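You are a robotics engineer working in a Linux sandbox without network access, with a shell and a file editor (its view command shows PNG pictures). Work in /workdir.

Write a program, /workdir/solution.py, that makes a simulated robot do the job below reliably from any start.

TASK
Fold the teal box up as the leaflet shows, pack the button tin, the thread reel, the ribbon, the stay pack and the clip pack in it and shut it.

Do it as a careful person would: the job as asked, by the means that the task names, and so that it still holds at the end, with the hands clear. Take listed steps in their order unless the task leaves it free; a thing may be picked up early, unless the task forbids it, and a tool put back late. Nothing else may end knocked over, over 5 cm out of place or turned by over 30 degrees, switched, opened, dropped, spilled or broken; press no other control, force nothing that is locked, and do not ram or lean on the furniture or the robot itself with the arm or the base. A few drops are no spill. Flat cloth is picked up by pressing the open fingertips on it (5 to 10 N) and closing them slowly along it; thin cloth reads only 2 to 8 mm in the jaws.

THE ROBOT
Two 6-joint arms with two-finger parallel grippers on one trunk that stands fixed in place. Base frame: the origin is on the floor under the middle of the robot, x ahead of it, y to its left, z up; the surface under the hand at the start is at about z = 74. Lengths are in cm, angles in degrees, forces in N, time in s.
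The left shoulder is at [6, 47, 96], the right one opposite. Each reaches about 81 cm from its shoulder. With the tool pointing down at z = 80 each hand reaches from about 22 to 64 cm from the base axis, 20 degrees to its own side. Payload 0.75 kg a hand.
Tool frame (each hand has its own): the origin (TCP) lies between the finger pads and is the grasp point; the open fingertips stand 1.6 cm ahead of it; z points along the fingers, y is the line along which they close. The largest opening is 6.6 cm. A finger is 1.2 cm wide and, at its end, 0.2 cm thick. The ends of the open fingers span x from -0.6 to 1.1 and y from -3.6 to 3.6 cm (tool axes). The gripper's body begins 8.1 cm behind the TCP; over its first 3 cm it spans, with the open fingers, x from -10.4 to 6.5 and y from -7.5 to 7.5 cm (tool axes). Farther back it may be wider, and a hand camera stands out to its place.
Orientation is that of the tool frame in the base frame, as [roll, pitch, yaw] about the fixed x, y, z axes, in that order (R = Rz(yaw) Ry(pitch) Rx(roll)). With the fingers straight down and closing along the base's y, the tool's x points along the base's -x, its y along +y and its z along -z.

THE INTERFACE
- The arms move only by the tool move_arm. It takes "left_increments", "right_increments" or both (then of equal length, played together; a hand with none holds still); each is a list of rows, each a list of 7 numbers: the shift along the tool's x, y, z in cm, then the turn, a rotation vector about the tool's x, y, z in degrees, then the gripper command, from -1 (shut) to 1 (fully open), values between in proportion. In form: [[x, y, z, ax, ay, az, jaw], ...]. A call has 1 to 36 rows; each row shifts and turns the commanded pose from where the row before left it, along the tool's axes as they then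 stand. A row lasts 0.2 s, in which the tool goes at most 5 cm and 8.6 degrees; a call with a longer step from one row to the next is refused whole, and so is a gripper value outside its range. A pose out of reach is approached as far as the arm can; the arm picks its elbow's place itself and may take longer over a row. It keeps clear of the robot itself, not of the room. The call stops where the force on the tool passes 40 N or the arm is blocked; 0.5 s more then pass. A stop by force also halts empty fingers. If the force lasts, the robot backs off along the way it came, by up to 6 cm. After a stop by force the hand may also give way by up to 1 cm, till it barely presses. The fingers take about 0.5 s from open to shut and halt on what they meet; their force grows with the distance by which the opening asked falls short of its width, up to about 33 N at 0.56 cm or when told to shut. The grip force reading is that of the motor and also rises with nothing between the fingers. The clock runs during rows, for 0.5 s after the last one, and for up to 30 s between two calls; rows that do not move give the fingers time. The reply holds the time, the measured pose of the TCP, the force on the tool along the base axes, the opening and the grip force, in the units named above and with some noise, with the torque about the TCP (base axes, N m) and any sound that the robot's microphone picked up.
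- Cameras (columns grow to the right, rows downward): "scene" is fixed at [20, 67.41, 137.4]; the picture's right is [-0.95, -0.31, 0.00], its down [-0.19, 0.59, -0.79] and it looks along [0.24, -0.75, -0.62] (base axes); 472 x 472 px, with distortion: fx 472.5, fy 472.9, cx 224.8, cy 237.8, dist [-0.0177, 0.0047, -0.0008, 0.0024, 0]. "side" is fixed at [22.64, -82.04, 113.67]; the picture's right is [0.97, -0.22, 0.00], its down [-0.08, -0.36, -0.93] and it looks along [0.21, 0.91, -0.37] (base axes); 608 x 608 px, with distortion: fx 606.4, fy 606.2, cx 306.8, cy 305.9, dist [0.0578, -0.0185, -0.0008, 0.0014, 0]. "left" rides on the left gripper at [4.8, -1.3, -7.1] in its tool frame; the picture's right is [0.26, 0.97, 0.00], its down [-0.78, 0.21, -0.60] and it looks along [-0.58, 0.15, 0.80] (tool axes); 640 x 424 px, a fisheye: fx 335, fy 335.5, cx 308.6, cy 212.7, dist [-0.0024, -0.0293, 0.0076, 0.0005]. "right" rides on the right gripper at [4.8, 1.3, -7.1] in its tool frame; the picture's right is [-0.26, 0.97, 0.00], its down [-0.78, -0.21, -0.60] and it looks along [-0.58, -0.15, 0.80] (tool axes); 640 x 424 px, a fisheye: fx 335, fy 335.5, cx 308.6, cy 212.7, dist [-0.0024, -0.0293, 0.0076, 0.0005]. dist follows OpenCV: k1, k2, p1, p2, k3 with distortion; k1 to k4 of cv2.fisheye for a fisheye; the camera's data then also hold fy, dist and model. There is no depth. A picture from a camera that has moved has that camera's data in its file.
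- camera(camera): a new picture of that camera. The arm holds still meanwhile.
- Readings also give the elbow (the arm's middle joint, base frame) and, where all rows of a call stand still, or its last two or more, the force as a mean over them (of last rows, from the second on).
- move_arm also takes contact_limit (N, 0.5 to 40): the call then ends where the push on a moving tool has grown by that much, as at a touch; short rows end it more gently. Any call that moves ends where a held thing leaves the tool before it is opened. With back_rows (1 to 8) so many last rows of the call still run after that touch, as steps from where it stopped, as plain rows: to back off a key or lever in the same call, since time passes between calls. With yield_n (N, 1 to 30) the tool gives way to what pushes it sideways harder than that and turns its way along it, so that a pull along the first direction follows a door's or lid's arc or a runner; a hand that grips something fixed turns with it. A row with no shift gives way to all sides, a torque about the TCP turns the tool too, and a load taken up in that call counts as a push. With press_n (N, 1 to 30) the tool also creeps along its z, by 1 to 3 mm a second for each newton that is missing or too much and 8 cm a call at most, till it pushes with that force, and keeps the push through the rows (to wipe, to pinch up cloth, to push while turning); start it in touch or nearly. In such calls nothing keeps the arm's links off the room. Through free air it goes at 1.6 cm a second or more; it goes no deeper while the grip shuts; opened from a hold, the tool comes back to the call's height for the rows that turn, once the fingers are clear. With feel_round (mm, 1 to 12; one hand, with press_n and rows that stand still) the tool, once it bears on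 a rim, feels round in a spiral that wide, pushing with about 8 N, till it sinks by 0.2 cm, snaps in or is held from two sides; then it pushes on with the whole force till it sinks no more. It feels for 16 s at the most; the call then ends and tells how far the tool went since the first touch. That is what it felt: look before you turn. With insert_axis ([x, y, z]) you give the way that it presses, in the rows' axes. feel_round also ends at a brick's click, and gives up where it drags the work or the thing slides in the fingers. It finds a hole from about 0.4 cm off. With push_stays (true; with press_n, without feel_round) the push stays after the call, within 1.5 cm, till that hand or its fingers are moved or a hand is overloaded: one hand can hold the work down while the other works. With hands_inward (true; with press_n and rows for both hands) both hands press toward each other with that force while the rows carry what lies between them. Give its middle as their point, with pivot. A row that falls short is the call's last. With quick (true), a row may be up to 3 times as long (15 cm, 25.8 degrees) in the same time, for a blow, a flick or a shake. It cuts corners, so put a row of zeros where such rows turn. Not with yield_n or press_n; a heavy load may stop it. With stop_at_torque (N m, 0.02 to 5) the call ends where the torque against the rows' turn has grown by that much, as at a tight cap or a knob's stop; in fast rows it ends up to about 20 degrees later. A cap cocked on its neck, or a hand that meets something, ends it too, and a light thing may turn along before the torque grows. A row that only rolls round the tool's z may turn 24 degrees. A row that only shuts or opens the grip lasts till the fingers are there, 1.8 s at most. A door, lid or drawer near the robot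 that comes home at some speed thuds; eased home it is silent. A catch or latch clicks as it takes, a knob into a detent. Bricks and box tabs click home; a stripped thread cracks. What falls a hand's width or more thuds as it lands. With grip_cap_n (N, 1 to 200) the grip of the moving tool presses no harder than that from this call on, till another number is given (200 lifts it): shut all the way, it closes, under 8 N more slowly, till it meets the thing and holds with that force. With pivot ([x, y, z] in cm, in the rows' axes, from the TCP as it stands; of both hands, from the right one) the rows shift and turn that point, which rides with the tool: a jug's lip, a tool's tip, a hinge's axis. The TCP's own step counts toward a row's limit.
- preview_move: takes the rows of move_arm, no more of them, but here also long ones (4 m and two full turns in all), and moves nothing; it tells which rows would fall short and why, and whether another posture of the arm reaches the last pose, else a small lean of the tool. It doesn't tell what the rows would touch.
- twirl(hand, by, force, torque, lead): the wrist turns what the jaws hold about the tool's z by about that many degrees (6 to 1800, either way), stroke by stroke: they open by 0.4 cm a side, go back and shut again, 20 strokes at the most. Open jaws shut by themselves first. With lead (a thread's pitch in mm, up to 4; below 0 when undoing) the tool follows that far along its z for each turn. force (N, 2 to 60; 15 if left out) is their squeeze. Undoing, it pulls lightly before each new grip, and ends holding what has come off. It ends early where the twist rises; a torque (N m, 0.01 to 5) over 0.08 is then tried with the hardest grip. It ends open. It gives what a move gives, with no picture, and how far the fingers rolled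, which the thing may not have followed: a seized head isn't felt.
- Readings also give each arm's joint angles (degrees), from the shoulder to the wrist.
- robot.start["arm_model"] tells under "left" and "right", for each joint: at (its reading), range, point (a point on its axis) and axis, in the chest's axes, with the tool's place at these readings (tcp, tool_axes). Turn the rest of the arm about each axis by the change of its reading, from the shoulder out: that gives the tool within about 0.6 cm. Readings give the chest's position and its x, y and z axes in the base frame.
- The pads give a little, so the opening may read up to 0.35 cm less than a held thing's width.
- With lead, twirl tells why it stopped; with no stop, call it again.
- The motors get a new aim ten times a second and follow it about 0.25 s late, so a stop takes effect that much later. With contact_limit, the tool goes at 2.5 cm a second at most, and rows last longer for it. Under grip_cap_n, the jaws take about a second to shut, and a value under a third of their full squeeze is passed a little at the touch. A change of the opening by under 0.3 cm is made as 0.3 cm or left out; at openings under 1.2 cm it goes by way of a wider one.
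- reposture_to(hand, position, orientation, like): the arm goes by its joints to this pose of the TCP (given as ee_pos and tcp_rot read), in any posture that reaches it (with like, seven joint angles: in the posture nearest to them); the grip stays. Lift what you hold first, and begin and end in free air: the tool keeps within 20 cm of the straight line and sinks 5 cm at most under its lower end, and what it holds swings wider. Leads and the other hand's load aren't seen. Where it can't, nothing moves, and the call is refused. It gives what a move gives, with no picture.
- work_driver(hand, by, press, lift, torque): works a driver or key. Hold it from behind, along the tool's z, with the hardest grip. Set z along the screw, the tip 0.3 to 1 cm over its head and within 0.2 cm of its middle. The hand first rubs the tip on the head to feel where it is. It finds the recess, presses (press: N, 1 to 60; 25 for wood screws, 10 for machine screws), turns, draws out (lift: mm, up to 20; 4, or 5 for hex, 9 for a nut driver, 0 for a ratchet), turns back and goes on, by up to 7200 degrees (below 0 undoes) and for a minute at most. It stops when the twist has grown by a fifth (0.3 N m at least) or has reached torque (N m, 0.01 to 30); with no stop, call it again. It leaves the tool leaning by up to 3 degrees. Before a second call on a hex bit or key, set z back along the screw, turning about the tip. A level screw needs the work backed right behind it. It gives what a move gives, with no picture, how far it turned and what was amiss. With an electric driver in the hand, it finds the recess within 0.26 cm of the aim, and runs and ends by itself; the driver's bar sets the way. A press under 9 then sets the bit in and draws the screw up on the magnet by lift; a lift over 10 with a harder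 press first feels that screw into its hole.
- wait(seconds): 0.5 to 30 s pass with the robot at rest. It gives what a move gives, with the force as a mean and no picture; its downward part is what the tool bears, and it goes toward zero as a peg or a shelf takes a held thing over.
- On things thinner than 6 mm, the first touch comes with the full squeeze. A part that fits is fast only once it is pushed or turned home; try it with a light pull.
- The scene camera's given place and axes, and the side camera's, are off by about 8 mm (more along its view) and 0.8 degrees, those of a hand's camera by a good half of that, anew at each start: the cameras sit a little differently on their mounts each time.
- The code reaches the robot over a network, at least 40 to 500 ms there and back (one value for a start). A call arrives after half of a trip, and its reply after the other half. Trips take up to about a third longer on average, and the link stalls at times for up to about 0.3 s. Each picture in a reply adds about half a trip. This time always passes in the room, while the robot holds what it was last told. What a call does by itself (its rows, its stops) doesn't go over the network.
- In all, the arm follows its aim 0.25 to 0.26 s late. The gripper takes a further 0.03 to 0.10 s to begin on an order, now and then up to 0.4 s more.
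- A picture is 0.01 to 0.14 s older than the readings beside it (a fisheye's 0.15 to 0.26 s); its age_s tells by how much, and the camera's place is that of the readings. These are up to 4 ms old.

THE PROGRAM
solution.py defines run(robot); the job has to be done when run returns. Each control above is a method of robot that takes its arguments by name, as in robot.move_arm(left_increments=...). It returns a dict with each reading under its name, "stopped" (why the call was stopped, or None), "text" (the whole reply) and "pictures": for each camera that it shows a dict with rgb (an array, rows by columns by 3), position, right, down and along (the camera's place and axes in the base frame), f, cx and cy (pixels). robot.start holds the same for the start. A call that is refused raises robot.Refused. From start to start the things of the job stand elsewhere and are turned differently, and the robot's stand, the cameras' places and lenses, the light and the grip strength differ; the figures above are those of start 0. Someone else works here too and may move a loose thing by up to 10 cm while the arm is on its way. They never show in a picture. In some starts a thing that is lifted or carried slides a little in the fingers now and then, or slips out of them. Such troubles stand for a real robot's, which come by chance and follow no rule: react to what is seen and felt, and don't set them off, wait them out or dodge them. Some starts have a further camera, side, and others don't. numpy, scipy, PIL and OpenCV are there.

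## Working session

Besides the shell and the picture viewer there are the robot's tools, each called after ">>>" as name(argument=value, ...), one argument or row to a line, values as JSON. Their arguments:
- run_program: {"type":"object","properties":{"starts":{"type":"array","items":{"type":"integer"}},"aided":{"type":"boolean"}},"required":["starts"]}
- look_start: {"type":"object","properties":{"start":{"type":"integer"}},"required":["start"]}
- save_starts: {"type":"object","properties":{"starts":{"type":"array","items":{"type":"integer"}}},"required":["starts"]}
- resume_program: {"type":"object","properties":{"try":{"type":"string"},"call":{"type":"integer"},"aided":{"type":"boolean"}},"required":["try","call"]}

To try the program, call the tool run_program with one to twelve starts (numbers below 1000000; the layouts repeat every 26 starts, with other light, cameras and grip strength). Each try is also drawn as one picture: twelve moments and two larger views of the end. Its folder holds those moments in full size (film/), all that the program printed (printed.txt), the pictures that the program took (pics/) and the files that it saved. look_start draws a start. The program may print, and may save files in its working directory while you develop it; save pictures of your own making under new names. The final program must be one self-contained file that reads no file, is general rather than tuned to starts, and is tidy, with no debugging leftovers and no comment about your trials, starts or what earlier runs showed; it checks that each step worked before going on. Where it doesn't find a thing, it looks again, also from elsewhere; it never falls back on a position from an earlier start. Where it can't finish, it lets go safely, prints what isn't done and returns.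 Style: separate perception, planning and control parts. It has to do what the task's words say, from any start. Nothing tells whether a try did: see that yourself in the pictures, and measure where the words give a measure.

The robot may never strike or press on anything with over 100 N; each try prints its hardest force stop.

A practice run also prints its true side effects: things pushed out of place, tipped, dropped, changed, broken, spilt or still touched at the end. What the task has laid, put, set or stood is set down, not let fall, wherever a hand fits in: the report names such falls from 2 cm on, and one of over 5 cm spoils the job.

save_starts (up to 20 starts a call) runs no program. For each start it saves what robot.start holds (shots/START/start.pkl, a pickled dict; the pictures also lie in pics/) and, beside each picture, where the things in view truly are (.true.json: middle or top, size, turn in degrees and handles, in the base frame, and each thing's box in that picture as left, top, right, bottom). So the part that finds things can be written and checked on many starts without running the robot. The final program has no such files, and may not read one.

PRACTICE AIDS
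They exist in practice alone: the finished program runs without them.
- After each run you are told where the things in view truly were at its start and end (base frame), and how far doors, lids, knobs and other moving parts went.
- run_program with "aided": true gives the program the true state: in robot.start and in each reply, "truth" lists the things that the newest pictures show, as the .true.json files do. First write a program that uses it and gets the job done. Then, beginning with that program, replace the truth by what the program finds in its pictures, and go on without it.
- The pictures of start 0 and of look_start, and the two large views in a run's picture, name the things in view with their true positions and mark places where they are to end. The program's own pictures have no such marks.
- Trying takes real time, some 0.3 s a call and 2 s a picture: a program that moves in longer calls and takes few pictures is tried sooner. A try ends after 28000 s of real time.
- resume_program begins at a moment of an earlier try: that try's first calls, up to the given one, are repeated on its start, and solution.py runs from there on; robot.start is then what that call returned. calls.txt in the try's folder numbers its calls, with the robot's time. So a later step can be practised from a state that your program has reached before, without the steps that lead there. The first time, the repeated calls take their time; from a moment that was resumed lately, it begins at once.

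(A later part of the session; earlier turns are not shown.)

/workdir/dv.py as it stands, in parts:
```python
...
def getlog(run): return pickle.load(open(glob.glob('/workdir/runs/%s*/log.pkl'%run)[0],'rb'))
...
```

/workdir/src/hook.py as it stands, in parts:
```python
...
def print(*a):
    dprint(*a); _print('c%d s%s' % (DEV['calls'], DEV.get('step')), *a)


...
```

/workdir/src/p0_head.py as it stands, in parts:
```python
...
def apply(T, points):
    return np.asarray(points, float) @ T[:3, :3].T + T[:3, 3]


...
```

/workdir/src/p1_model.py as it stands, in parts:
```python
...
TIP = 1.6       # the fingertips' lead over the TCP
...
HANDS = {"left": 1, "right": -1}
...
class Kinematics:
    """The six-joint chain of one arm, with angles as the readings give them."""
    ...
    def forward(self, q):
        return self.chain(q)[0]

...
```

>>> run_program(
  starts=[0,7,22,3,12,17],
  aided=true,
)

```text
start 0: the program ran to its end; ended at 575 s after 239 calls; force stops 0; side effects: none; picture: runs/059_start0/film.png
truly, at the start (base frame, cm): teal box middle [41.4, 3.2, 74.1], turned 11.0 degrees; button tin middle [41.2, -25.0, 75.9], turned -100.0 degrees; teal box inside top [41.4, 3.4, 74.3], turned 11.0 degrees; thread reel middle [39.7, -33.4, 76.3], turned -100.0 degrees; ribbon middle [49.6, -26.4, 75.7], turned -100.0 degrees; stay pack middle [48.4, -34.7, 75.8], turned -10.0 degrees; clip pack middle [57.6, -30.0, 75.9], turned -100.0 degrees; teal box left side middle [29.7, 0.9, 74.1], turned to 0.0 degrees (shut 90.0, open 0.0); teal box left front ear middle [31.7, -9.1, 74.1], turned to -0.0 degrees (shut 90.0, open 0.0); teal box left back ear middle [27.8, 10.6, 74.1], turned to 0.0 degrees (shut 90.0, open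 0.0); teal box front wall middle [43.3, -6.5, 74.1], turned to -0.0 degrees (shut 90.0, open 0.0); teal box wall top middle [43.8, -9.0, 74.1], turned to -0.0 degrees (shut 90.0, open 0.0); teal box back wall middle [39.4, 13.0, 74.1], turned to -0.0 degrees (shut 90.0, open 0.0); teal box inner wall middle [44.3, -11.5, 74.1], turned to 0.0 degrees (shut 90.0, open 0.0); teal box left lid wing middle [26.8, 20.3, 74.1], turned to 0.0 degrees (shut 90.0, open 0.0); trim board middle [48.9, -30.5, 74.4], turned -100.0 degrees
truly, at the end (base frame, cm): teal box middle [37.4, 4.2, 74.2], turned -16.0 degrees; button tin middle [41.2, -25.0, 75.9], turned -100.0 degrees; teal box inside top [37.4, 4.4, 74.3], turned -16.0 degrees; thread reel middle [39.7, -33.4, 76.3], turned -100.0 degrees; ribbon middle [49.6, -26.4, 75.7], turned -100.0 degrees; stay pack middle [48.4, -34.7, 75.8], turned -10.0 degrees; clip pack middle [57.6, -30.0, 75.9], turned -100.0 degrees; trim board middle [48.9, -30.5, 74.4], turned -100.0 degrees; teal box left lid wing middle [32.3, 26.1, 74.2], turned to 0.1 degrees (shut 90.0, open 0.0); teal box left back ear middle [32.5, 13.4, 76.5], turned to 84.8 degrees (shut 90.0, open 0.0); teal box right front ear middle [41.9, -4.7, 76.5], turned to 89.6 degrees (shut 90.0, open 0.0); teal box wall top middle [35.3, -2.9, 78.7], turned to 79.1 degrees (shut 90.0, open 0.0); teal box front wall middle [35.2, -3.2, 76.4], turned to 89.5 degrees (shut 90.0, open 0.0); teal box lid middle [42.7, 22.8, 74.1], turned to 0.1 degrees (shut 90.0, open 0.0); teal box inner wall middle [35.4, -2.5, 76.6], turned to 99.8 degrees (shut 90.0, open 0.0); teal box lid flap middle [45.1, 31.4, 74.2], turned to 0.2 degrees (shut 90.0, open 0.0)
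truly, parts that move: teal box left side turns from 90 (shut) to 0 (open) degrees: 0 at the start, 0 to 146.8 on the way, 88.7 at the end; teal box left front ear turns from 90 (shut) to 0 (open) degrees: -0 at the start, -28 to 141.6 on the way, 89.6 at the end; teal box left back ear turns from 90 (shut) to 0 (open) degrees: 0 at the start, -28 to 142 on the way, 84.8 at the end; teal box front wall turns from 90 (shut) to 0 (open) degrees: -0 at the start, -2.6 to 89.9 on the way, 89.5 at the end; teal box wall top turns from 90 (shut) to 0 (open) degrees: -0 at the start, -0.1 to 79.1 on the way, 79.1 at the end; teal box back wall turns from 90 (shut) to 0 (open) degrees: -0 at the start, -3.6 to 0.6 on the way, -0.1 at the end; teal box inner wall turns from 90 (shut) to 0 (open) degrees: 0 at the start, 0 to 109 on the way, 99.8 at the end; teal box left lid wing turns from 90 (shut) to 0 (open) degrees: 0 at the start, 0 to 0.1 on the way, 0.1 at the end
c98 s2 Setback: stopped in row 24 (left hand): the held thing left the tool; the commanded pose is now the measured one
c231 s8 == end t560 37.4 4.2 -16.0 FW90 WT79 BW-0 L0 FL0 LBE85 LW0 RBE85 RW0
c239 s8 real 715 s

start 7: the program ran to its end; ended at 515 s after 229 calls; force stops 0; side effects: none; picture: runs/059_start7/film.png
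truly, at the start (base frame, cm): teal box middle [46.4, 4.7, 74.1], turned -15.0 degrees; button tin middle [39.7, -25.8, 75.9], turned -84.0 degrees; teal box inside top [46.4, 4.9, 74.3], turned -15.0 degrees; thread reel middle [40.7, -34.3, 76.3], turned -84.0 degrees; ribbon middle [48.2, -24.9, 75.7], turned -84.0 degrees; stay pack middle [49.3, -33.2, 75.8], turned 6.0 degrees; clip pack middle [56.9, -26.1, 75.9], turned -84.0 degrees; teal box left side middle [34.8, 7.7, 74.1], turned to 0.0 degrees (shut 90.0, open 0.0); teal box left front ear middle [32.2, -2.1, 74.1], turned to -0.0 degrees (shut 90.0, open 0.0); trim board middle [48.7, -29.0, 74.4], turned -84.0 degrees; teal box front wall middle [43.8, -4.9, 74.1], turned to -0.0 degrees (shut 90.0, open 0.0); teal box wall top middle [43.2, -7.4, 74.1], turned to -0.0 degrees (shut 90.0, open 0.0); teal box left back ear middle [37.4, 17.3, 74.1], turned to 0.0 degrees (shut 90.0, open 0.0); teal box inner wall middle [42.5, -9.9, 74.1], turned to 0.0 degrees (shut 90.0, open 0.0); teal box back wall middle [48.9, 14.3, 74.1], turned to -0.0 degrees (shut 90.0, open 0.0); teal box right side middle [57.9, 1.6, 74.1], turned to 0.0 degrees (shut 90.0, open 0.0)
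truly, at the end (base frame, cm): teal box middle [38.2, 4.3, 74.2], turned -15.0 degrees; button tin middle [39.7, -25.8, 75.9], turned -84.0 degrees; teal box inside top [38.2, 4.5, 74.3], turned -15.0 degrees; thread reel middle [40.7, -34.3, 76.3], turned -84.0 degrees; ribbon middle [48.2, -24.9, 75.7], turned -84.0 degrees; stay pack middle [49.3, -33.2, 75.8], turned 6.0 degrees; clip pack middle [56.9, -26.1, 75.9], turned -84.0 degrees; trim board middle [48.7, -29.0, 74.4], turned -84.0 degrees; teal box left lid wing middle [32.8, 26.1, 74.2], turned to 0.1 degrees (shut 90.0, open 0.0); teal box left back ear middle [33.2, 13.5, 76.4], turned to 84.6 degrees (shut 90.0, open 0.0); teal box right front ear middle [42.8, -4.5, 76.5], turned to 89.6 degrees (shut 90.0, open 0.0); teal box wall top middle [36.2, -2.8, 78.7], turned to 79.0 degrees (shut 90.0, open 0.0); teal box front wall middle [36.2, -3.1, 76.4], turned to 89.5 degrees (shut 90.0, open 0.0); teal box lid middle [43.2, 23.0, 74.2], turned to 0.0 degrees (shut 90.0, open 0.0); teal box inner wall middle [36.3, -2.4, 76.6], turned to 99.9 degrees (shut 90.0, open 0.0); teal box lid flap middle [45.6, 31.6, 74.2], turned to 0.1 degrees (shut 90.0, open 0.0)
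truly, parts that move: teal box left side turns from 90 (shut) to 0 (open) degrees: 0 at the start, 0 to 147.6 on the way, 88.7 at the end; teal box left front ear turns from 90 (shut) to 0 (open) degrees: -0 at the start, -32 to 141.2 on the way, 89.6 at the end; teal box front wall turns from 90 (shut) to 0 (open) degrees: -0 at the start, -3.1 to 91.6 on the way, 89.5 at the end; teal box wall top turns from 90 (shut) to 0 (open) degrees: -0 at the start, -0.1 to 79 on the way, 79 at the end; teal box left back ear turns from 90 (shut) to 0 (open) degrees: 0 at the start, -31.9 to 142.3 on the way, 84.6 at the end; teal box inner wall turns from 90 (shut) to 0 (open) degrees: 0 at the start, 0 to 109.1 on the way, 99.9 at the end; teal box back wall turns from 90 (shut) to 0 (open) degrees: -0 at the start, -3.2 to 0.8 on the way, -0 at the end; teal box right side turns from 90 (shut) to 0 (open) degrees: 0 at the start, 0 to 145.6 on the way, 88.7 at the end
c104 s2 Setback: stopped in row 25 (left hand): the held thing left the tool; the commanded pose is now the measured one
c221 s8 == end t502 38.2 4.3 -15.0 FW90 WT79 BW-0 L0 FL0 LBE85 LW0 RBE85 RW0
c229 s8 real 675 s

start 22: the program ran to its end; ended at 645 s after 264 calls; force stops 1, the hardest at 40 N; side effects: none; picture: runs/059_start22/film.png
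truly, at the start (base frame, cm): teal box middle [49.5, 2.2, 74.1], turned -8.0 degrees; button tin middle [39.0, -27.1, 75.9], turned -79.0 degrees; teal box inside top [49.5, 2.4, 74.3], turned -8.0 degrees; thread reel middle [40.7, -35.5, 76.3], turned -79.0 degrees; ribbon middle [47.3, -25.4, 75.7], turned -79.0 degrees; stay pack middle [49.2, -33.6, 75.8], turned 11.0 degrees; clip pack middle [56.1, -25.8, 75.9], turned -79.0 degrees; teal box left side middle [37.7, 3.8, 74.1], turned to 0.0 degrees (shut 90.0, open 0.0); teal box left front ear middle [36.4, -6.3, 74.1], turned to -0.0 degrees (shut 90.0, open 0.0); teal box left back ear middle [39.0, 13.6, 74.1], turned to 0.0 degrees (shut 90.0, open 0.0); trim board middle [48.1, -29.5, 74.4], turned -79.0 degrees; teal box front wall middle [48.2, -7.6, 74.1], turned to -0.0 degrees (shut 90.0, open 0.0); teal box wall top middle [47.8, -10.2, 74.1], turned to -0.0 degrees (shut 90.0, open 0.0); teal box inner wall middle [47.5, -12.7, 74.1], turned to 0.0 degrees (shut 90.0, open 0.0); teal box back wall middle [50.8, 12.0, 74.1], turned to -0.0 degrees (shut 90.0, open 0.0); teal box left lid wing middle [41.3, 23.1, 74.1], turned to 0.0 degrees (shut 90.0, open 0.0)
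truly, at the end (base frame, cm): teal box middle [35.0, 7.6, 74.2], turned -11.0 degrees; button tin middle [39.0, -27.1, 75.9], turned -79.0 degrees; teal box inside top [35.0, 7.8, 74.3], turned -11.0 degrees; thread reel middle [40.7, -35.5, 76.3], turned -79.0 degrees; ribbon middle [47.3, -25.4, 75.7], turned -79.0 degrees; stay pack middle [49.2, -33.6, 75.8], turned 11.0 degrees; clip pack middle [56.1, -25.8, 75.9], turned -79.0 degrees; trim board middle [48.1, -29.5, 74.4], turned -79.0 degrees; teal box left lid wing middle [28.1, 29.0, 74.2], turned to 0.2 degrees (shut 90.0, open 0.0); teal box left back ear middle [29.3, 16.4, 76.6], turned to 85.7 degrees (shut 90.0, open 0.0); teal box lid middle [38.8, 26.6, 74.2], turned to 0.0 degrees (shut 90.0, open 0.0); teal box lid flap middle [40.5, 35.3, 74.2], turned to 0.1 degrees (shut 90.0, open 0.0); teal box inner wall middle [33.0, -2.3, 80.4], turned to 45.8 degrees (shut 90.0, open 0.0); teal box wall top middle [32.9, -2.8, 78.0], turned to 12.1 degrees (shut 90.0, open 0.0); teal box back wall middle [36.9, 17.3, 74.2], turned to -0.0 degrees (shut 90.0, open 0.0); teal box left side middle [25.4, 9.5, 76.4], turned to 86.1 degrees (shut 90.0, open 0.0)
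truly, parts that move: teal box left side turns from 90 (shut) to 0 (open) degrees: 0 at the start, 0 to 148.8 on the way, 86.1 at the end; teal box left front ear turns from 90 (shut) to 0 (open) degrees: -0 at the start, -36.9 to 155.6 on the way, 86.8 at the end; teal box left back ear turns from 90 (shut) to 0 (open) degrees: 0 at the start, -36.8 to 150.3 on the way, 85.7 at the end; teal box front wall turns from 90 (shut) to 0 (open) degrees: -0 at the start, -2.4 to 91.2 on the way, 51.1 at the end; teal box wall top turns from 90 (shut) to 0 (open) degrees: -0 at the start, -8 to 97.6 on the way, 12.1 at the end; teal box inner wall turns from 90 (shut) to 0 (open) degrees: 0 at the start, 0 to 92.3 on the way, 45.8 at the end; teal box back wall turns from 90 (shut) to 0 (open) degrees: -0 at the start, -3.8 to 1 on the way, -0 at the end; teal box left lid wing turns from 90 (shut) to 0 (open) degrees: 0 at the start, 0 to 0.2 on the way, 0.2 at the end
c191 s8 Setback: stopped in row 9 (right hand): the held thing left the tool; the commanded pose is now the measured one
c207 s8 Setback: the inner wall doesn't lie against the front wall
c223 s8 Setback: the inner wall doesn't lie against the front wall
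c236 s8 Setback: stopped in row 15 (right hand): the force on the tool passed its limit at 40 N (the readings are from after the stop); the commanded pose is now the measured one
c252 s8 Setback: the inner wall doesn't lie against the front wall
c252 s8 ile "solution.py", line 1469, in run
    job.attempt(*steps[i][1:])
    ~~~~~~~~~~~^^^^^^^^^^^^^^^
  File "solution.py", line 1080, in attempt
    raise Unfinished("five attempts came to nothing")
<run_path>.Unfinished: five attempts came to nothing
 34.8 6.5 -11.0 FW87 WT-8 IW75 BW-0 L0 LFE89 LBE86 RFE89 RBE85
c264 s8 real 842 s

start 3: the program ran to its end; ended at 624 s after 323 calls; force stops 0; side effects: none; picture: runs/059_start3/film.png
truly, at the start (base frame, cm): teal box middle [42.3, 2.8, 74.1], turned 31.0 degrees; button tin middle [39.2, -25.4, 75.9], turned -115.0 degrees; teal box inside top [42.2, 2.9, 74.3], turned 31.0 degrees; thread reel middle [35.6, -33.2, 76.3], turned -115.0 degrees; ribbon middle [46.9, -29.0, 75.7], turned -115.0 degrees; stay pack middle [43.6, -36.7, 75.8], turned -25.0 degrees; clip pack middle [53.7, -34.6, 75.9], turned -115.0 degrees; teal box left back ear middle [27.0, 5.1, 74.1], turned to 0.0 degrees (shut 90.0, open 0.0); teal box left side middle [32.1, -3.4, 74.1], turned to 0.0 degrees (shut 90.0, open 0.0); teal box back wall middle [37.2, 11.3, 74.1], turned to -0.0 degrees (shut 90.0, open 0.0); teal box left lid wing middle [22.8, 13.9, 74.1], turned to 0.0 degrees (shut 90.0, open 0.0); teal box left front ear middle [37.4, -12.1, 74.1], turned to -0.0 degrees (shut 90.0, open 0.0); trim board middle [45.1, -32.8, 74.4], turned -115.0 degrees; teal box lid middle [32.3, 19.3, 74.1], turned to -0.0 degrees (shut 90.0, open 0.0);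 teal box front wall middle [47.5, -5.7, 74.1], turned to -0.0 degrees (shut 90.0, open 0.0); teal box wall top middle [48.8, -7.9, 74.1], turned to -0.0 degrees (shut 90.0, open 0.0)
truly, at the end (base frame, cm): teal box middle [37.3, 5.8, 74.2], turned -18.0 degrees; button tin middle [39.2, -25.4, 75.9], turned -115.0 degrees; teal box inside top [37.3, 6.0, 74.3], turned -18.0 degrees; thread reel middle [35.6, -33.2, 76.3], turned -115.0 degrees; ribbon middle [46.9, -29.0, 75.7], turned -115.0 degrees; stay pack middle [43.6, -36.7, 75.8], turned -25.0 degrees; clip pack middle [53.7, -34.6, 75.9], turned -115.0 degrees; trim board middle [45.1, -32.8, 74.4], turned -115.0 degrees; teal box left lid wing middle [32.9, 27.9, 74.2], turned to 0.2 degrees (shut 90.0, open 0.0); teal box inner wall middle [32.7, -8.5, 74.2], turned to 0.1 degrees (shut 90.0, open 0.0); teal box wall top middle [33.4, -6.1, 74.2], turned to 0.0 degrees (shut 90.0, open 0.0); teal box left back ear middle [32.6, 15.2, 76.6], turned to 85.4 degrees (shut 90.0, open 0.0); teal box right front ear middle [41.6, -3.6, 76.7], turned to 84.2 degrees (shut 90.0, open 0.0); teal box front wall middle [34.2, -3.6, 74.2], turned to -0.0 degrees (shut 90.0, open 0.0); teal box lid middle [43.2, 24.2, 74.1], turned to 0.0 degrees (shut 90.0, open 0.0); teal box lid flap middle [45.9, 32.8, 74.2], turned to 0.2 degrees (shut 90.0, open 0.0)
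truly, parts that move: teal box left back ear turns from 90 (shut) to 0 (open) degrees: 0 at the start, -39.5 to 150 on the way, 85.4 at the end; teal box left side turns from 90 (shut) to 0 (open) degrees: 0 at the start, 0 to 149.4 on the way, 86 at the end; teal box back wall turns from 90 (shut) to 0 (open) degrees: -0 at the start, -1.8 to 0.6 on the way, 0 at the end; teal box left lid wing turns from 90 (shut) to 0 (open) degrees: 0 at the start, 0 to 0.2 on the way, 0.2 at the end; teal box left front ear turns from 90 (shut) to 0 (open) degrees: -0 at the start, -39.6 to -0 on the way, -16.8 at the end; teal box lid turns from 90 (shut) to 0 (open) degrees: -0 at the start, -0.2 to 1.4 on the way, 0 at the end; teal box front wall turns from 90 (shut) to 0 (open) degrees: -0 at the start, -2.5 to 0.5 on the way, -0 at the end; teal box wall top turns from 90 (shut) to 0 (open) degrees: -0 at the start, -0.1 to 0.5 on the way, 0 at the end
c96 s2 Setback: stopped in row 36 (left hand): the held thing left the tool; the commanded pose is now the measured one
c122 s2 Setback: the box doesn't follow the hands
c149 s2 Setback: the box doesn't follow the hands
c248 s6 Setback: an arm fell short of its aim
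c262 s6 Setback: an arm fell short of its aim
c283 s6 Setback: an arm fell short of its aim
c297 s6 Setback: an arm fell short of its aim
c311 s6 Setback: an arm fell short of its aim
c311 s6 ile "solution.py", line 1469, in run
    job.attempt(*steps[i][1:])
    ~~~~~~~~~~~^^^^^^^^^^^^^^^
  File "solution.py", line 1080, in attempt
    raise Unfinished("five attempts came to nothing")
<run_path>.Unfinished: five attempts came to nothing
 36.4 4.5 -17.0 BW-0 L0 FL0 LS86 LFE-17 LBE85 LW0 RBE85 RW0
c323 s6 real 782 s

start 12: the program ran to its end; ended at 603 s after 288 calls; force stops 0; side effects: none; picture: runs/059_start12/film.png
truly, at the start (base frame, cm): teal box middle [45.2, 0.1, 74.1], turned 10.0 degrees; button tin middle [37.6, -23.3, 75.9], turned -104.0 degrees; teal box inside top [45.1, 0.2, 74.3], turned 10.0 degrees; thread reel middle [35.5, -31.6, 76.3], turned -104.0 degrees; ribbon middle [45.8, -25.4, 75.7], turned -104.0 degrees; stay pack middle [43.9, -33.6, 75.8], turned -14.0 degrees; clip pack middle [53.5, -29.6, 75.9], turned -104.0 degrees; teal box left side middle [33.4, -2.0, 74.1], turned to 0.0 degrees (shut 90.0, open 0.0); teal box left back ear middle [31.7, 7.7, 74.1], turned to 0.0 degrees (shut 90.0, open 0.0); teal box left front ear middle [35.2, -12.1, 74.1], turned to -0.0 degrees (shut 90.0, open 0.0); trim board middle [44.8, -29.5, 74.4], turned -104.0 degrees; teal box back wall middle [43.4, 9.8, 74.1], turned to -0.0 degrees (shut 90.0, open 0.0); teal box left lid wing middle [31.0, 17.4, 74.1], turned to 0.0 degrees (shut 90.0, open 0.0); teal box front wall middle [46.9, -9.7, 74.1], turned to -0.0 degrees (shut 90.0, open 0.0); teal box wall top middle [47.4, -12.3, 74.1], turned to -0.0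 degrees (shut 90.0, open 0.0); teal box inner wall middle [47.8, -14.8, 74.1], turned to 0.0 degrees (shut 90.0, open 0.0)
truly, at the end (base frame, cm): teal box middle [35.4, 2.9, 74.2], turned -16.0 degrees; button tin middle [37.6, -23.3, 75.9], turned -104.0 degrees; teal box inside top [35.4, 3.1, 74.3], turned -16.0 degrees; thread reel middle [35.5, -31.6, 76.3], turned -104.0 degrees; ribbon middle [45.8, -25.4, 75.7], turned -104.0 degrees; stay pack middle [43.9, -33.6, 75.8], turned -14.0 degrees; clip pack middle [53.5, -29.6, 75.9], turned -104.0 degrees; trim board middle [44.8, -29.5, 74.4], turned -104.0 degrees; teal box inner wall middle [31.3, -11.6, 74.2], turned to 0.2 degrees (shut 90.0, open 0.0); teal box left lid wing middle [30.2, 24.7, 74.2], turned to 0.1 degrees (shut 90.0, open 0.0); teal box wall top middle [32.0, -9.1, 74.2], turned to 0.2 degrees (shut 90.0, open 0.0); teal box right front ear middle [40.1, -6.3, 76.7], turned to 84.0 degrees (shut 90.0, open 0.0); teal box front wall middle [32.7, -6.6, 74.2], turned to -0.0 degrees (shut 90.0, open 0.0); teal box left back ear middle [30.4, 12.1, 76.6], turned to 85.2 degrees (shut 90.0, open 0.0); teal box lid middle [40.6, 21.5, 74.1], turned to 0.0 degrees (shut 90.0, open 0.0); teal box lid flap middle [43.0, 30.1, 74.2], turned to 0.1 degrees (shut 90.0, open 0.0)
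truly, parts that move: teal box left side turns from 90 (shut) to 0 (open) degrees: 0 at the start, 0 to 147.9 on the way, 84.9 at the end; teal box left back ear turns from 90 (shut) to 0 (open) degrees: 0 at the start, -32.3 to 142.6 on the way, 85.2 at the end; teal box left front ear turns from 90 (shut) to 0 (open) degrees: -0 at the start, -32.4 to -0 on the way, -12.6 at the end; teal box back wall turns from 90 (shut) to 0 (open) degrees: -0 at the start, -2 to 0.6 on the way, 0 at the end; teal box left lid wing turns from 90 (shut) to 0 (open) degrees: 0 at the start, 0 to 0.1 on the way, 0.1 at the end; teal box front wall turns from 90 (shut) to 0 (open) degrees: -0 at the start, -2.4 to 0.3 on the way, -0 at the end; teal box wall top turns from 90 (shut) to 0 (open) degrees: -0 at the start, -0.1 to 0.8 on the way, 0.2 at the end; teal box inner wall turns from 90 (shut) to 0 (open) degrees: 0 at the start, 0 to 1.2 on the way, 0.2 at the end
c162 s5 Setback: the box doesn't follow the hands
c185 s6 Setback: an arm fell short of its aim
c211 s6 Setback: an arm fell short of its aim
c237 s6 Setback: an arm fell short of its aim
c250 s6 Setback: an arm fell short of its aim
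c276 s6 Setback: an arm fell short of its aim
c276 s6 ile "solution.py", line 1469, in run
    job.attempt(*steps[i][1:])
    ~~~~~~~~~~~^^^^^^^^^^^^^^^
  File "solution.py", line 1080, in attempt
    raise Unfinished("five attempts came to nothing")
<run_path>.Unfinished: five attempts came to nothing
 36.1 2.2 -17.0 BW-0 L0 FL0 LS85 LFE-13 LBE85 LW0 RBE85 RW0
c288 s6 real 753 s

start 17: the program ran to its end; ended at 514 s after 218 calls; force stops 0; side effects: none; picture: runs/059_start17/film.png
truly, at the start (base frame, cm): teal box middle [44.4, 4.2, 74.1], turned -10.0 degrees; button tin middle [37.6, -26.3, 75.9], turned -84.0 degrees; teal box inside top [44.5, 4.3, 74.3], turned -10.0 degrees; thread reel middle [38.6, -34.8, 76.3], turned -84.0 degrees; ribbon middle [46.1, -25.4, 75.7], turned -84.0 degrees; stay pack middle [47.2, -33.7, 75.8], turned 6.0 degrees; clip pack middle [54.8, -26.7, 75.9], turned -84.0 degrees; teal box left front ear middle [31.0, -3.9, 74.1], turned to -0.0 degrees (shut 90.0, open 0.0); teal box left side middle [32.7, 6.2, 74.1], turned to 0.0 degrees (shut 90.0, open 0.0); teal box front wall middle [42.8, -5.6, 74.1], turned to -0.0 degrees (shut 90.0, open 0.0); teal box wall top middle [42.3, -8.2, 74.1], turned to -0.0 degrees (shut 90.0, open 0.0); teal box inner wall middle [41.9, -10.7, 74.1], turned to 0.0 degrees (shut 90.0, open 0.0); teal box left back ear middle [34.4, 15.9, 74.1], turned to 0.0 degrees (shut 90.0, open 0.0); trim board middle [46.5, -29.6, 74.4], turned -84.0 degrees; teal box back wall middle [46.1, 14.0, 74.1], turned to -0.0 degrees (shut 90.0, open 0.0); teal box right front ear middle [54.5, -7.8, 74.1], turned to -0.0 degrees (shut 90.0, open 0.0)
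truly, at the end (base frame, cm): teal box middle [37.9, 3.3, 74.2], turned -18.0 degrees; button tin middle [37.6, -26.3, 75.9], turned -84.0 degrees; teal box inside top [37.9, 3.4, 74.3], turned -18.0 degrees; thread reel middle [38.6, -34.8, 76.3], turned -84.0 degrees; ribbon middle [46.1, -25.4, 75.7], turned -84.0 degrees; stay pack middle [47.2, -33.7, 75.8], turned 6.0 degrees; clip pack middle [54.8, -26.7, 75.9], turned -84.0 degrees; trim board middle [46.5, -29.6, 74.4], turned -84.0 degrees; teal box left lid wing middle [33.4, 25.3, 74.2], turned to 0.1 degrees (shut 90.0, open 0.0); teal box right front ear middle [42.1, -5.8, 76.5], turned to 89.6 degrees (shut 90.0, open 0.0); teal box wall top middle [35.6, -3.7, 78.7], turned to 79.3 degrees (shut 90.0, open 0.0); teal box front wall middle [35.5, -4.1, 76.4], turned to 89.5 degrees (shut 90.0, open 0.0); teal box left back ear middle [33.3, 12.6, 76.4], turned to 85.5 degrees (shut 90.0, open 0.0); teal box inner wall middle [35.7, -3.4, 76.6], turned to 99.6 degrees (shut 90.0, open 0.0); teal box lid middle [43.7, 21.7, 74.1], turned to 0.0 degrees (shut 90.0, open 0.0); teal box lid flap middle [46.5, 30.2, 74.2], turned to 0.1 degrees (shut 90.0, open 0.0)
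truly, parts that move: teal box left front ear turns from 90 (shut) to 0 (open) degrees: -0 at the start, -35.8 to 148.9 on the way, 89.6 at the end; teal box left side turns from 90 (shut) to 0 (open) degrees: 0 at the start, 0 to 148.6 on the way, 88.8 at the end; teal box front wall turns from 90 (shut) to 0 (open) degrees: -0 at the start, -2.1 to 90.6 on the way, 89.5 at the end; teal box wall top turns from 90 (shut) to 0 (open) degrees: -0 at the start, -0.1 to 83.4 on the way, 79.3 at the end; teal box inner wall turns from 90 (shut) to 0 (open) degrees: 0 at the start, 0 to 109.3 on the way, 99.6 at the end; teal box left back ear turns from 90 (shut) to 0 (open) degrees: 0 at the start, -35.8 to 149.7 on the way, 85.5 at the end; teal box back wall turns from 90 (shut) to 0 (open) degrees: -0 at the start, -1.8 to 0.5 on the way, -0 at the end; teal box right front ear turns from 90 (shut) to 0 (open) degrees: -0 at the start, -23.1 to 141.7 on the way, 89.6 at the end
c210 s8 == end t499 37.9 3.2 -18.0 FW90 WT79 BW-0 L0 FL0 LBE86 LW0 RBE85 RW0
c218 s8 real 685 s
```

```bash
cd /workdir
cut -c1-120 runs/059_start3/dev.txt | sed -n 1,95p
```

```text
== 0 find the flat box c0 t0
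  cal [42.52  2.31] 30.3 [ 0.11  0.23  0.02  0.45 -1.62  3.74] [-1.85 -0.27 -0.13  3.26  1.82  0.47] [222, 200, 199, 224
== 1 fold up the left side c20 t27
  c22 t30 #31 264/48 @42.4 2.4 30 err 0.10 -0.36 -0.03 -0.9   
  c27 t44 #38 245/36 @40.9 14.6 14 err 0.03 0.02 -0.21 -1.1   
  c32 t54 #45 248/47 @41.1 17.1 4 err 0.18 -0.03 -0.24 -1.7   
  c35 t60 #50 196/6 @41.2 16.7 5 err 0.31 -0.44 -0.06 -1.4 LS-1 LFE1 LBE-0 | LS0 LFE0 LBE0
  c41 t73 #58 190/8 @41.6 16.6 5 err 0.30 -0.50 -0.04 -1.2 LS6 LFE2 LBE0 | LS10 LFE0 LBE0
  c47 t87 #66 191/10 @42.6 16.5 6 err 0.24 -0.39 -0.04 -1.5 LS28 LFE-1 LBE0 | LS25 LFE0 LBE0
  c53 t101 #74 201/5 @42.8 16.4 6 err 0.21 -0.43 0.01 -1.4 LS53 LFE-1 LBE-8 | LS51 LFE0 LBE0
  c60 t119 #83 211/3 @43.0 16.2 6 err 0.28 -0.37 -0.01 -1.3 LS76 LFE-1 LBE-4 | LS74 LFE-1 LBE-1
  c66 t137 #91 168/1 @43.0 16.1 6 err 0.21 -0.40 -0.01 -1.2 LS87 LFE-8 LBE-8 | LS86 LFE-17 LBE-17
== 2 fold up the right side c66 t137
  c68 t140 #95 168/2 @43.0 16.3 5 err 0.25 -0.17 -0.07 -1.6 RS-1 RFE0 RBE1 | RS0 RFE0 RBE0
  c74 t154 #103 166/2 @42.2 16.3 6 err 0.19 -0.22 0.00 -1.3 RS4 RFE0 RBE1 | RS6 RFE0 RBE0
  c80 t169 #111 160/4 @40.8 16.3 6 err 0.23 -0.13 -0.01 -0.7 RS10 RFE1 RBE1 | RS12 RFE0 RBE0
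  c86 t183 #119 153/4 @39.3 16.2 7 err 0.17 -0.20 -0.01 -0.7 RS19 RFE-0 RBE-0 | RS19 RFE-0 RBE0
  c92 t198 #127 157/4 @38.2 16.2 8 err 0.11 -0.31 -0.04 -0.9 RS31 RFE1 RBE-2 | RS35 RFE-0 RBE0
Setback: stopped in row 36 (left hand): the held thing left the tool; the commanded pose is now the measured one
  c102 t218 #140 257/7 @35.5 15.8 8 err 0.25 -0.18 0.02 -0.8 RS79 RFE0 RBE-2 | RBE-1
  c104 t222 #144 194/59 @35.3 16.1 8 err 0.07 0.06 0.00 -1.0 RS77 RFE-2 RBE-2 | RFE-1
  c109 t232 #151 45/132 @40.8 17.4 2 err 1.83 0.85 -0.13 -8.1 RS99 RFE-4 RBE-4 | RFE-1 RBE-1
  c109 t232 #152 184/42 @39.0 16.8 9 err 0.02 0.27 -0.07 -1.2 RS76 RFE-2 RBE-1 | RFE-1 RBE-1
  c114 t243 #159 201/35 @40.5 16.6 10 err -0.06 0.19 -0.06 -1.9 RS76 RFE-2 RBE-1 | RFE-1 RBE-1
  c119 t253 #166 210/32 @40.2 17.1 10 err 0.07 0.20 -0.12 -1.5 RS76 RFE-2 RBE-1 | RFE-1 RBE-1
Setback: the box doesn't follow the hands
  c129 t270 #179 275/14 @40.4 16.6 10 err 0.08 -0.19 0.10 -1.4 RS77 RFE-2 RBE-3 | RBE-1
  c131 t274 #183 233/38 @40.4 16.8 10 err 0.12 0.01 -0.06 -1.3 RS77 RFE-1 RBE-1 | RFE-1
  c136 t283 #190 218/26 @40.4 17.0 10 err 0.13 0.07 -0.17 -1.5 RS76 RFE-2 RBE-1 | RFE-1 RBE-1
  c141 t294 #197 218/29 @40.4 16.9 9 err 0.05 -0.00 -0.15 -1.6 RS76 RFE-2 RBE-1 | RFE-1 RBE-1
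  c146 t304 #204 222/25 @40.6 16.8 9 err 0.09 0.01 -0.17 -1.2 RS76 RFE-2 RBE-1 | RFE-1 RBE-1
Setback: the box doesn't follow the hands
  c156 t321 #217 309/12 @40.7 16.7 7 err 0.02 -0.23 0.08 -0.9 RS76 RFE-2 RBE-3 | RBE-1
  c158 t325 #221 230/37 @40.8 16.9 7 err 0.12 -0.02 -0.10 -0.8 RS76 RFE-1 RBE-2 | RFE-1
  c163 t334 #228 221/28 @40.6 17.1 7 err 0.14 -0.01 -0.20 -1.2 RS76 RFE-2 RBE-2 | RFE-1 RBE-1
  c168 t343 #235 222/27 @41.2 17.0 7 err 0.16 0.08 -0.19 -1.4 RS76 RFE-1 RBE-1 | RFE-1 RBE-1
  c173 t353 #242 223/29 @40.8 17.0 6 err 0.15 0.06 -0.19 -0.9 RS76 RFE-2 RBE-2 | RFE-1 RBE-1
  c176 t358 #247 150/1 @41.0 16.8 6 err 0.31 -0.14 -0.07 -0.8 RS75 RFE-2 RBE-1 | RS75 RFE-1 RBE-1
  c182 t376 #255 145/10 @41.0 16.7 6 err 0.23 -0.21 -0.06 -0.6 RS84 RFE-5 RBE-4 | RS84 RFE-4 RBE-4
== 3 fold in the right back ear c182 t376
  c187 t384 #262 206/10 @41.0 16.9 6 err 0.11 -0.12 -0.08 -1.6 RBE-5 | RBE-4
  c194 t402 #271 151/5 @41.1 16.6 6 err 0.16 -0.30 -0.04 -0.7 RBE84 | RBE85
== 4 fold in the left back ear c194 t402
  c196 t406 #275 140/2 @41.1 16.5 6 err 0.19 -0.41 -0.09 -0.7 LBE-17 | LBE-17
  c203 t424 #284 231/2 @41.0 16.4 7 err 0.24 -0.48 -0.03 -1.4 LBE85 | LBE86
== 5 fold in the right front ear c203 t424
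  c206 t430 #289 231/26 @41.0 16.9 6 err 0.18 -0.03 -0.15 -1.6   
  c211 t444 #296 218/23 @37.3 4.3 -12 err 0.07 -0.11 -0.14 -1.0   
  c216 t453 #303 221/11 @35.9 3.3 -13 err 0.15 -0.03 -0.04 -1.1   
  c221 t462 #310 214/8 @35.9 3.1 -14 err 0.07 -0.01 -0.06 -0.5   
  c226 t468 #317 237/18 @36.0 2.7 -14 err 0.23 -0.42 0.05 -0.6 RFE-5 | RFE-4
  c233 t486 #326 139/0 @35.9 2.8 -14 err 0.11 -0.19 0.17 -0.6 RFE86 | RFE85
== 6 fold in the left front ear c233 t486
  c236 t491 #331 214/20 @35.8 3.0 -14 err 0.13 -0.10 -0.06 -1.5   
  c241 t500 #338 209/4 @36.3 2.8 -16 err 0.06 0.05 -0.09 -1.4   
  c246 t507 #345 282/4 @36.5 2.3 -16 err 0.20 -0.42 -0.02 -1.2 LFE-18 | LFE-17
Setback: an arm fell short of its aim
  c255 t519 #357 385/16 @37.1 4.1 -17 err -0.06 -0.08 0.01 -1.0 LFE-16 | LFE-17
  c260 t527 #364 298/6 @37.5 3.8 -17 err 0.29 -0.43 0.02 -0.9 LFE-18 | LFE-17
Setback: an arm fell short of its aim
  c269 t540 #376 394/22 @38.1 5.4 -18 err -0.00 -0.11 0.04 -0.9 LFE-17 | LFE-17
  c271 t543 #380 214/11 @38.3 5.5 -18 err 0.16 -0.04 -0.11 -0.9 LFE-16 | LFE-17
  c276 t552 #387 228/6 @37.0 3.0 -19 err 0.13 -0.01 -0.08 -1.2 LFE-16 | LFE-17
  c281 t559 #394 296/5 @37.1 2.6 -19 err 0.22 -0.44 0.00 -1.1 LFE-18 | LFE-17
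Setback: an arm fell short of its aim
  c290 t572 #406 396/19 @36.9 3.9 -19 err -0.03 -0.12 0.01 -1.1 LFE-17 | LFE-17
  c295 t580 #413 298/6 @37.1 3.5 -19 err 0.24 -0.38 -0.01 -1.0 LFE-18 | LFE-17
Setback: an arm fell short of its aim
  c304 t593 #425 390/18 @36.5 4.4 -18 err 0.06 -0.08 0.05 -1.1 LFE-17 | LFE-17
  c309 t602 #432 298/7 @36.7 4.1 -18 err 0.25 -0.40 -0.08 -1.2 LFE-17 | LFE-17
Setback: an arm fell short of its aim
Traceback (most recent call last):
  File "solution.py", line 1469, in run
    job.attempt(*steps[i][1:])
    ~~~~~~~~~~~^^^^^^^^^^^^^^^
  File "solution.py", line 1080, in attempt
    raise Unfinished("five attempts came to nothing")
<run_path>.Unfinished: five attempts came to nothing

ile "solution.py", line 1469, in run
    job.attempt(*steps[i][1:])
    ~~~~~~~~~~~^^^^^^^^^^^^^^^
  File "solution.py", line 1080, in attempt
    raise Unfinished("five attempts came to nothing")
<run_path>.Unfinished: five attempts came to nothing
 36.4 4.5 -17.0 BW-0 L0 FL0 LS86 LFE-17 LBE85 LW0 RBE85 RW0
real 782 s
```

```bash
cd /workdir && cat > calls.py <<'E'
#!/usr/bin/env python3
exec(open('/workdir/dv.py').read())
run,a,b=sys.argv[1],int(sys.argv[2]),int(sys.argv[3]); hands=[h for h in HANDS if len(sys.argv)<5 or h[0] in sys.argv[4]]
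for e in getlog(run):
    if e[0]=='call' and a<=e[1]<=b and e[2]!='camera':
        s='c%d t%.0f %s'%(e[1],e[3]['t'],e[2][:4])
        for h in hands:
            k=Kinematics(h); g,q=e[5][h]; T=k.forward(q); G=k.forward(g); p=apply(T,(.36,0,TIP)); d=p-apply(G,(.36,0,TIP))
            s+=' %s %.1f %.1f %.2f d %.2f %.2f %.2f F %.0f %.0f %.0f w%.2f g%.0f'%(h[0].upper(),*p[:2],p[2]-74,*d,*e[3][h+'_ft_force'],e[3][h+'_width'],e[3][h+'_gripper_force'])
        print(s,'|',e[4] if len(sys.argv)<6 else ' '.join(x for x in e[4].split() if x[0] in '-0123456789' or x.rstrip('-0123456789') in sys.argv[5].split(',')),(e[3].get('stopped') or '')[:60])
E
chmod +x calls.py; ./calls.py 059_start3 110 119 lr x; ./calls.py 059_start3 132 141 lr x; grep -h -A4 "^== [12] " runs/059_*/dev.txt | grep -o "^==.*\|| [LR]S[-0-9]*" | tr '\n' ' ' | sed 's/== /\n/g; s/fold up the//g'
```

```text
c110 t237 move L 36.1 36.1 1.07 d 0.05 -0.06 -0.16 F 0 0 3 w2.47 g0 R 40.7 7.2 1.37 d -0.06 -0.06 0.09 F -7 -8 5 w0.00 g23 | 39.0 16.5 10.0 
c111 t240 move L 42.2 37.0 0.42 d 0.12 0.39 -0.08 F -7 1 2 w0.00 g25 R 42.9 6.8 0.62 d 0.70 -0.59 0.08 F -10 -12 7 w0.00 g23 | 40.6 16.4 12.0 
c112 t242 move L 42.2 37.1 7.52 d -0.06 0.11 0.10 F 1 -0 -6 w0.00 g25 R 43.0 6.7 7.40 d 0.09 -0.09 -0.22 F 3 4 -6 w0.00 g23 | 40.6 16.4 12.0 
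c113 t243 move L 41.8 36.5 12.67 d -0.28 -0.03 0.16 F 1 0 -6 w6.58 g0 R 42.2 7.4 12.51 d 0.03 0.02 -0.03 F 2 2 -6 w6.58 g0 | 40.6 16.4 12.0 
c115 t247 move L 37.2 35.8 1.29 d 0.10 -0.06 0.05 F -0 1 2 w2.68 g0 R 42.5 7.1 1.44 d 0.00 -0.03 0.16 F -4 -4 3 w0.00 g25 | 40.6 16.4 12.0 
c116 t250 move L 42.3 36.9 0.43 d 0.17 0.33 -0.08 F -6 -0 3 w0.00 g0 R 41.6 7.7 0.62 d -0.59 0.36 0.07 F -2 -6 6 w0.00 g25 | 40.1 16.9 11.0 
c117 t252 move L 42.4 37.0 7.36 d 0.10 0.11 -0.07 F -0 -1 -6 w0.00 g0 R 41.5 7.8 7.48 d -0.16 0.08 -0.13 F 2 3 -7 w0.00 g25 | 40.1 16.9 11.0 
c118 t253 move L 42.1 36.7 12.37 d -0.02 0.11 -0.13 F 1 1 -7 w6.60 g0 R 42.2 7.4 12.25 d -0.05 -0.02 -0.30 F 1 2 -7 w6.60 g0 | 40.1 16.9 11.0 
c132 t277 move L 37.4 36.1 1.30 d 0.21 0.04 0.05 F 1 0 4 w3.30 g0 R 42.2 7.2 1.23 d -0.08 -0.14 -0.06 F -8 -11 4 w0.00 g24 | 40.3 16.8 11.0 
c133 t280 move L 42.4 36.8 0.45 d 0.31 0.26 -0.06 F -6 0 3 w0.00 g0 R 42.2 7.4 0.63 d -0.01 0.01 0.09 F -1 -5 4 w0.00 g25 | 40.3 16.9 11.0 
c134 t282 move L 42.4 37.0 7.49 d -0.05 0.19 0.05 F 0 -0 -6 w0.00 g0 R 42.3 7.6 8.07 d 0.12 0.27 0.44 F 8 11 -6 w0.00 g25 | 40.3 16.9 11.0 
c135 t283 move L 42.1 36.6 12.64 d -0.03 0.07 0.14 F 0 0 -7 w6.60 g0 R 42.2 7.5 12.62 d -0.03 0.14 0.07 F 1 2 -6 w6.60 g0 | 40.3 16.9 11.0 
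c137 t288 move L 37.3 36.3 1.03 d 0.03 0.05 -0.11 F -0 1 3 w0.01 g0 R 42.3 7.6 1.15 d -0.02 0.08 -0.02 F -3 -6 4 w0.00 g25 | 40.3 16.9 11.0 
c138 t291 move L 42.4 36.9 0.54 d 0.29 0.29 0.03 F -7 -0 2 w0.01 g0 R 42.2 7.5 0.62 d -0.04 0.13 0.08 F 6 9 -2 w0.00 g25 | 40.3 16.9 11.0 
c139 t293 move L 42.3 36.9 7.35 d -0.16 0.05 -0.18 F 1 -1 -7 w0.01 g0 R 42.2 7.7 8.05 d 0.06 0.18 0.42 F 6 9 -6 w0.00 g25 | 40.3 16.9 11.0 
c140 t294 move L 41.8 36.6 12.37 d -0.27 0.05 -0.13 F -0 0 -6 w6.60 g0 R 42.1 7.4 12.81 d -0.13 0.03 0.26 F 2 3 -5 w6.59 g0 | 40.3 16.9 11.0 

1  left side c20 t33 | LS0 | LS8 
2  right side c61 t139 | RS0 | RS8 
1  left side c20 t31 | LS0 
2  right side c66 t146 | RS0 | RS0 
1  left side c20 t31 | LS0 | LS0 
2  right side c73 t164 | RS0 | RS9 
1  left side c20 t32 | LS0 | LS6 
2  right side c61 t139 | RS0 | RS6 
1  left side c20 t27 | LS0 
2  right side c66 t137 | RS0 | RS6 | RS12 | RS19 
1  left side c20 t28 | LS0 | LS12 
2  right side c61 t129 | RS0 | RS6 
```

```bash
cd /workdir && python3 - <<'E'
exec(open('/workdir/dv.py').read())
for run,cs in (('059_start3',(245,247,248,261,262)),('059_start12',(182,184,185)),('059_start0',range(165,182))):
    for e in getlog(run):
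        if e[0]=='call' and e[1] in cs and e[2]!='camera':
            g,q=e[5]['right']; T=Kinematics('right').forward(q)
            print(run[4:],e[1],g.round(0),q.round(0),T[:3,3].round(1),e[4])
E
./calls.py 059_start3 246 248; cut -c1-120 runs/059_start22/dev.txt | sed -n '/== 7/,$p' | head -40
```

```text
start3 245 [63. 25. 90.  0. 64. -2.] [63. 25. 90.  0. 64. -2.] [26.4 -6.4 87.6] 36.3 2.7 -15.0 WT0 BW-0 L0 FL0 LFE-17 LBE86 LW0 RBE85 RW0
start3 247 [68. 29. 93.  0. 58. 12.] [68. 29. 93.  0. 59. 12.] [22.7 -5.2 83.7] 36.3 2.7 -15.0 BW-0 L0 FL0 LS86 LFE-17 LBE86 LW0 RBE85 RW0
start3 248 [68. 35. 95.  0. 50. 12.] [68. 31. 95.  0. 54. 12.] [22.7 -5.2 80.8] 36.3 2.7 -15.0 BW-0 L0 FL0 LS86 LFE-17 LBE86 LW0 RBE85 RW0
start3 261 [68. 32. 88. -0. 60. 12.] [68. 32. 88. -0. 60. 12.] [23.6 -3.4 83.6] 37.2 4.2 -16.0 BW-0 L0 FL0 LS86 LFE-17 LBE86 LW0 RBE85 RW0
start3 262 [68. 37. 90. -0. 53. 12.] [68. 36. 90. -0. 54. 13.] [23.6 -3.5 79. ] 37.2 4.2 -16.0 FW-0 BW-0 L0 FL0 LS86 LFE-17 LBE86 LW0 RW0
start12 182 [ 62.  26.  89.  -0.  65. -13.] [ 62.  26.  89.  -0.  65. -14.] [27.5 -6.6 87.8] 36.1 2.1 -15.0 WT0 BW-1 L1 FL0 LFE-13 LBE86 LW0 RBE86 RW0
start12 184 [68. 29. 93.  0. 58.  5.] [67. 29. 93.  0. 59.  5.] [23.5 -5.4 83.4] 36.1 2.1 -15.0 BW-1 L1 FL0 LS85 LFE-13 LBE86 LW0 RBE86 RW0
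start12 185 [68. 35. 95.  0. 50.  5.] [67. 33. 95. -0. 52.  6.] [23.4 -5.5 79.6] 36.1 2.1 -15.0 FW0 WT0 BW-1 L1 FL0 LS85 LFE-13 LW0 RW0
start0 165 [ 44.  40.  72.  -0.  68. -37.] [ 44.  41.  71.   0.  68. -37.] [ 43.5 -11.3  83.7] 36.8 2.6 -17.0 BW-0 L0 FL0 LBE85 LW0 RS85 RFE-6 RBE85 RW0
start0 166 [ 44.  45.  74.  -0.  61. -37.] [ 44.  45.  74.   0.  60. -37.] [ 43.5 -11.3  78.3] 36.8 2.6 -17.0 FW-0 WT0 BW-0 L0 FL0 LW0 RS85 RFE-6 RW0
start0 167 [ 44.  45.  74.  -0.  61. -37.] [ 44.  45.  74.   0.  61. -37.] [ 43.3 -11.3  78.2] 36.8 2.6 -17.0 FW0 WT0 IW0 BW-2 L1 FL0 LW0 RS90 RFE-6
start0 168 [50. 42. 68. -0. 70. 60.] [ 50.  54.  55.   0.  70. 111.] [42.  -3.8 78.3] 36.8 2.6 -17.0 FW0 WT0 BW-0 L0 FL0 LW0 RS90 RFE134 RW0
start0 169 [50. 42. 68. -0. 70. 60.] [50. 42. 68.  0. 70. 60.] [40.1 -6.8 83.7] 36.8 2.6 -17.0 FW0 BW-0 L0 FL0 LBE85 LW0 RS85 RFE85 RW0
start0 170 [51. 48. 50.  0. 82. 62.] [51. 48. 49.  0. 83. 61.] [41.  -3.3 87.5] 36.8 2.6 -17.0 BW-0 L0 FL0 LBE85 LW0 RS85 RFE85 RBE85 RW0
start0 172 [62. 25. 90.  0. 65. -7.] [62. 25. 90.  0. 65. -7.] [27.1 -6.7 87.9] 36.8 2.6 -17.0 WT0 BW-0 L0 FL0 LFE-12 LBE85 LW0 RBE85 RW0
start0 174 [67. 29. 93.  0. 58.  6.] [68. 28. 93.  0. 58.  5.] [23.1 -5.1 83.8] 36.8 2.6 -17.0 BW-0 L0 FL0 LS85 LFE-12 LBE85 LW0 RBE85 RW0
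start0 175 [67. 35. 95.  0. 50.  6.] [67. 35. 94.  0. 51.  5.] [23.3 -5.2 78.3] 36.8 2.6 -17.0 FW0 WT0 BW-0 L0 FL0 LS85 LFE-12 LW0 RW0
start0 176 [67. 35. 95.  0. 51.  5.] [67. 35. 95.  0. 51.  5.] [23.5 -5.2 78.2] 36.8 2.6 -17.0 FW1 WT0 BW-4 L3 FL0 LS88 LFE-12 LW0 RW0
start0 177 [ 62.  36.  80.   0.  64. -96.] [  64.   46.   71.    0.   62. -151.] [28.7  0.5 78.3] 36.8 2.6 -17.0 FW1 WT0 BW0 L0 FL0 LS90 LFE142 LBE85 LW0
start0 178 [ 62.  36.  80.   0.  64. -96.] [ 62.  36.  81.  -0.  64. -96.] [28.8 -3.6 83.4] 36.8 2.6 -17.0 FW1 WT0 BW-0 L0 FL0 LS85 LFE85 LW0 RW0
start0 179 [ 63.  40.  65.   0.  75. -95.] [ 63.  39.  66.  -0.  75. -95.] [29.9 -0.3 87.4] 36.8 2.6 -17.0 BW-0 L0 FL0 LS85 LFE85 LBE85 LW0 RBE85 RW0
start0 181 [ 63.  40.  65.   0.  75. -95.] [ 63.  39.  66.  -0.  75. -95.] [29.9 -0.3 87.4] 36.7 2.6 -17.0 BW-0 L0 FL0 LS85 LFE85 LBE85 LW0 RBE85 RW0
c247 t509 move L 41.1 18.7 0.43 d -0.17 -0.02 -0.03 F -6 3 15 w0.00 g23 R 22.5 -5.5 8.07 d -0.14 -0.06 0.09 F 0 1 4 w3.97 g0 | 36.3 2.7 -15.0 BW-0 L0 FL0 LS86 LFE-17 LBE86 LW0 RBE85 RW0 
c248 t510 move L 41.1 18.7 0.43 d -0.17 -0.02 -0.03 F -5 3 15 w0.00 g24 R 22.5 -5.5 5.23 d -0.10 0.02 2.75 F 0 2 4 w3.97 g0 | 36.3 2.7 -15.0 BW-0 L0 FL0 LS86 LFE-17 LBE86 LW0 RBE85 RW0 
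== 7 raise the front wall c159 t383
  c163 t394 #228 107/5 @37.4 4.0 -16 err 0.33 -0.13 -0.05 -0.5 IW6 | IW0
  c169 t408 #236 107/2 @37.5 4.2 -16 err 0.26 -0.22 -0.05 -1.1 IW11 | IW5
  c171 t410 #240 169/11 @37.3 4.2 -16 err 0.12 -0.16 0.11 -0.8 FW3 WT1 IW1 | FW0 WT2 IW5
  c182 t442 #253 146/10 @37.3 4.4 -16 err 0.05 -0.13 0.07 -0.9 FW47 WT3 IW4 | FW44 WT5 IW8
== 8 roll in the inner wall and lock it c182 t442
  c187 t452 #260 160/12 @37.3 4.4 -16 err 0.13 -0.05 0.05 -0.9   
Setback: stopped in row 9 (right hand): the held thing left the tool; the commanded pose is now the measured one
  c198 t474 #274 369/27 @37.4 4.4 -15 err 0.21 -0.15 0.06 -0.3 FW54 WT30 IW47 | FW51 WT52 IW25
  c203 t488 #281 127/1 @37.4 4.4 -16 err 0.18 -0.15 0.15 -0.9 FW52 WT33 IW49 | WT52 IW25
Setback: the inner wall doesn't lie against the front wall
  c214 t516 #295 363/32 @36.0 5.4 -13 err 0.20 -0.11 0.05 -0.3 FW38 WT50 IW76 | FW51 WT53 IW39
  c219 t530 #302 110/0 @36.3 5.7 -14 err 0.52 0.21 -0.10 -0.8 FW46 WT40 IW58 | WT53 IW39
Setback: the inner wall doesn't lie against the front wall
  c230 t558 #316 356/27 @35.0 6.4 -12 err 0.13 -0.16 0.04 0.5 FW31 WT52 IW77 | FW51 WT53 IW46
  c235 t572 #323 102/17 @35.4 6.6 -12 err 0.40 0.14 -0.05 0.1 FW48 WT50 IW75 | WT53 IW46
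Setback: stopped in row 15 (right hand): the force on the tool passed its limit at 40 N (the readings are from after the
  c243 t592 #334 353/39 @34.9 6.4 -11 err 0.13 -0.10 0.05 0.0 FW38 WT50 IW76 | FW40 WT54 IW45
  c248 t606 #341 107/3 @34.9 6.4 -12 err 0.11 -0.05 0.10 -0.7 FW42 WT40 IW58 | WT54 IW45
Setback: the inner wall doesn't lie against the front wall
Traceback (most recent call last):
  File "solution.py", line 1469, in run
    job.attempt(*steps[i][1:])
    ~~~~~~~~~~~^^^^^^^^^^^^^^^
  File "solution.py", line 1080, in attempt
    raise Unfinished("five attempts came to nothing")
<run_path>.Unfinished: five attempts came to nothing

ile "solution.py", line 1469, in run
    job.attempt(*steps[i][1:])
    ~~~~~~~~~~~^^^^^^^^^^^^^^^
  File "solution.py", line 1080, in attempt
    raise Unfinished("five attempts came to nothing")
<run_path>.Unfinished: five attempts came to nothing
 34.8 6.5 -11.0 FW87 WT-8 IW75 BW-0 L0 LFE89 LBE86 RFE89 RBE85
real 842 s
```

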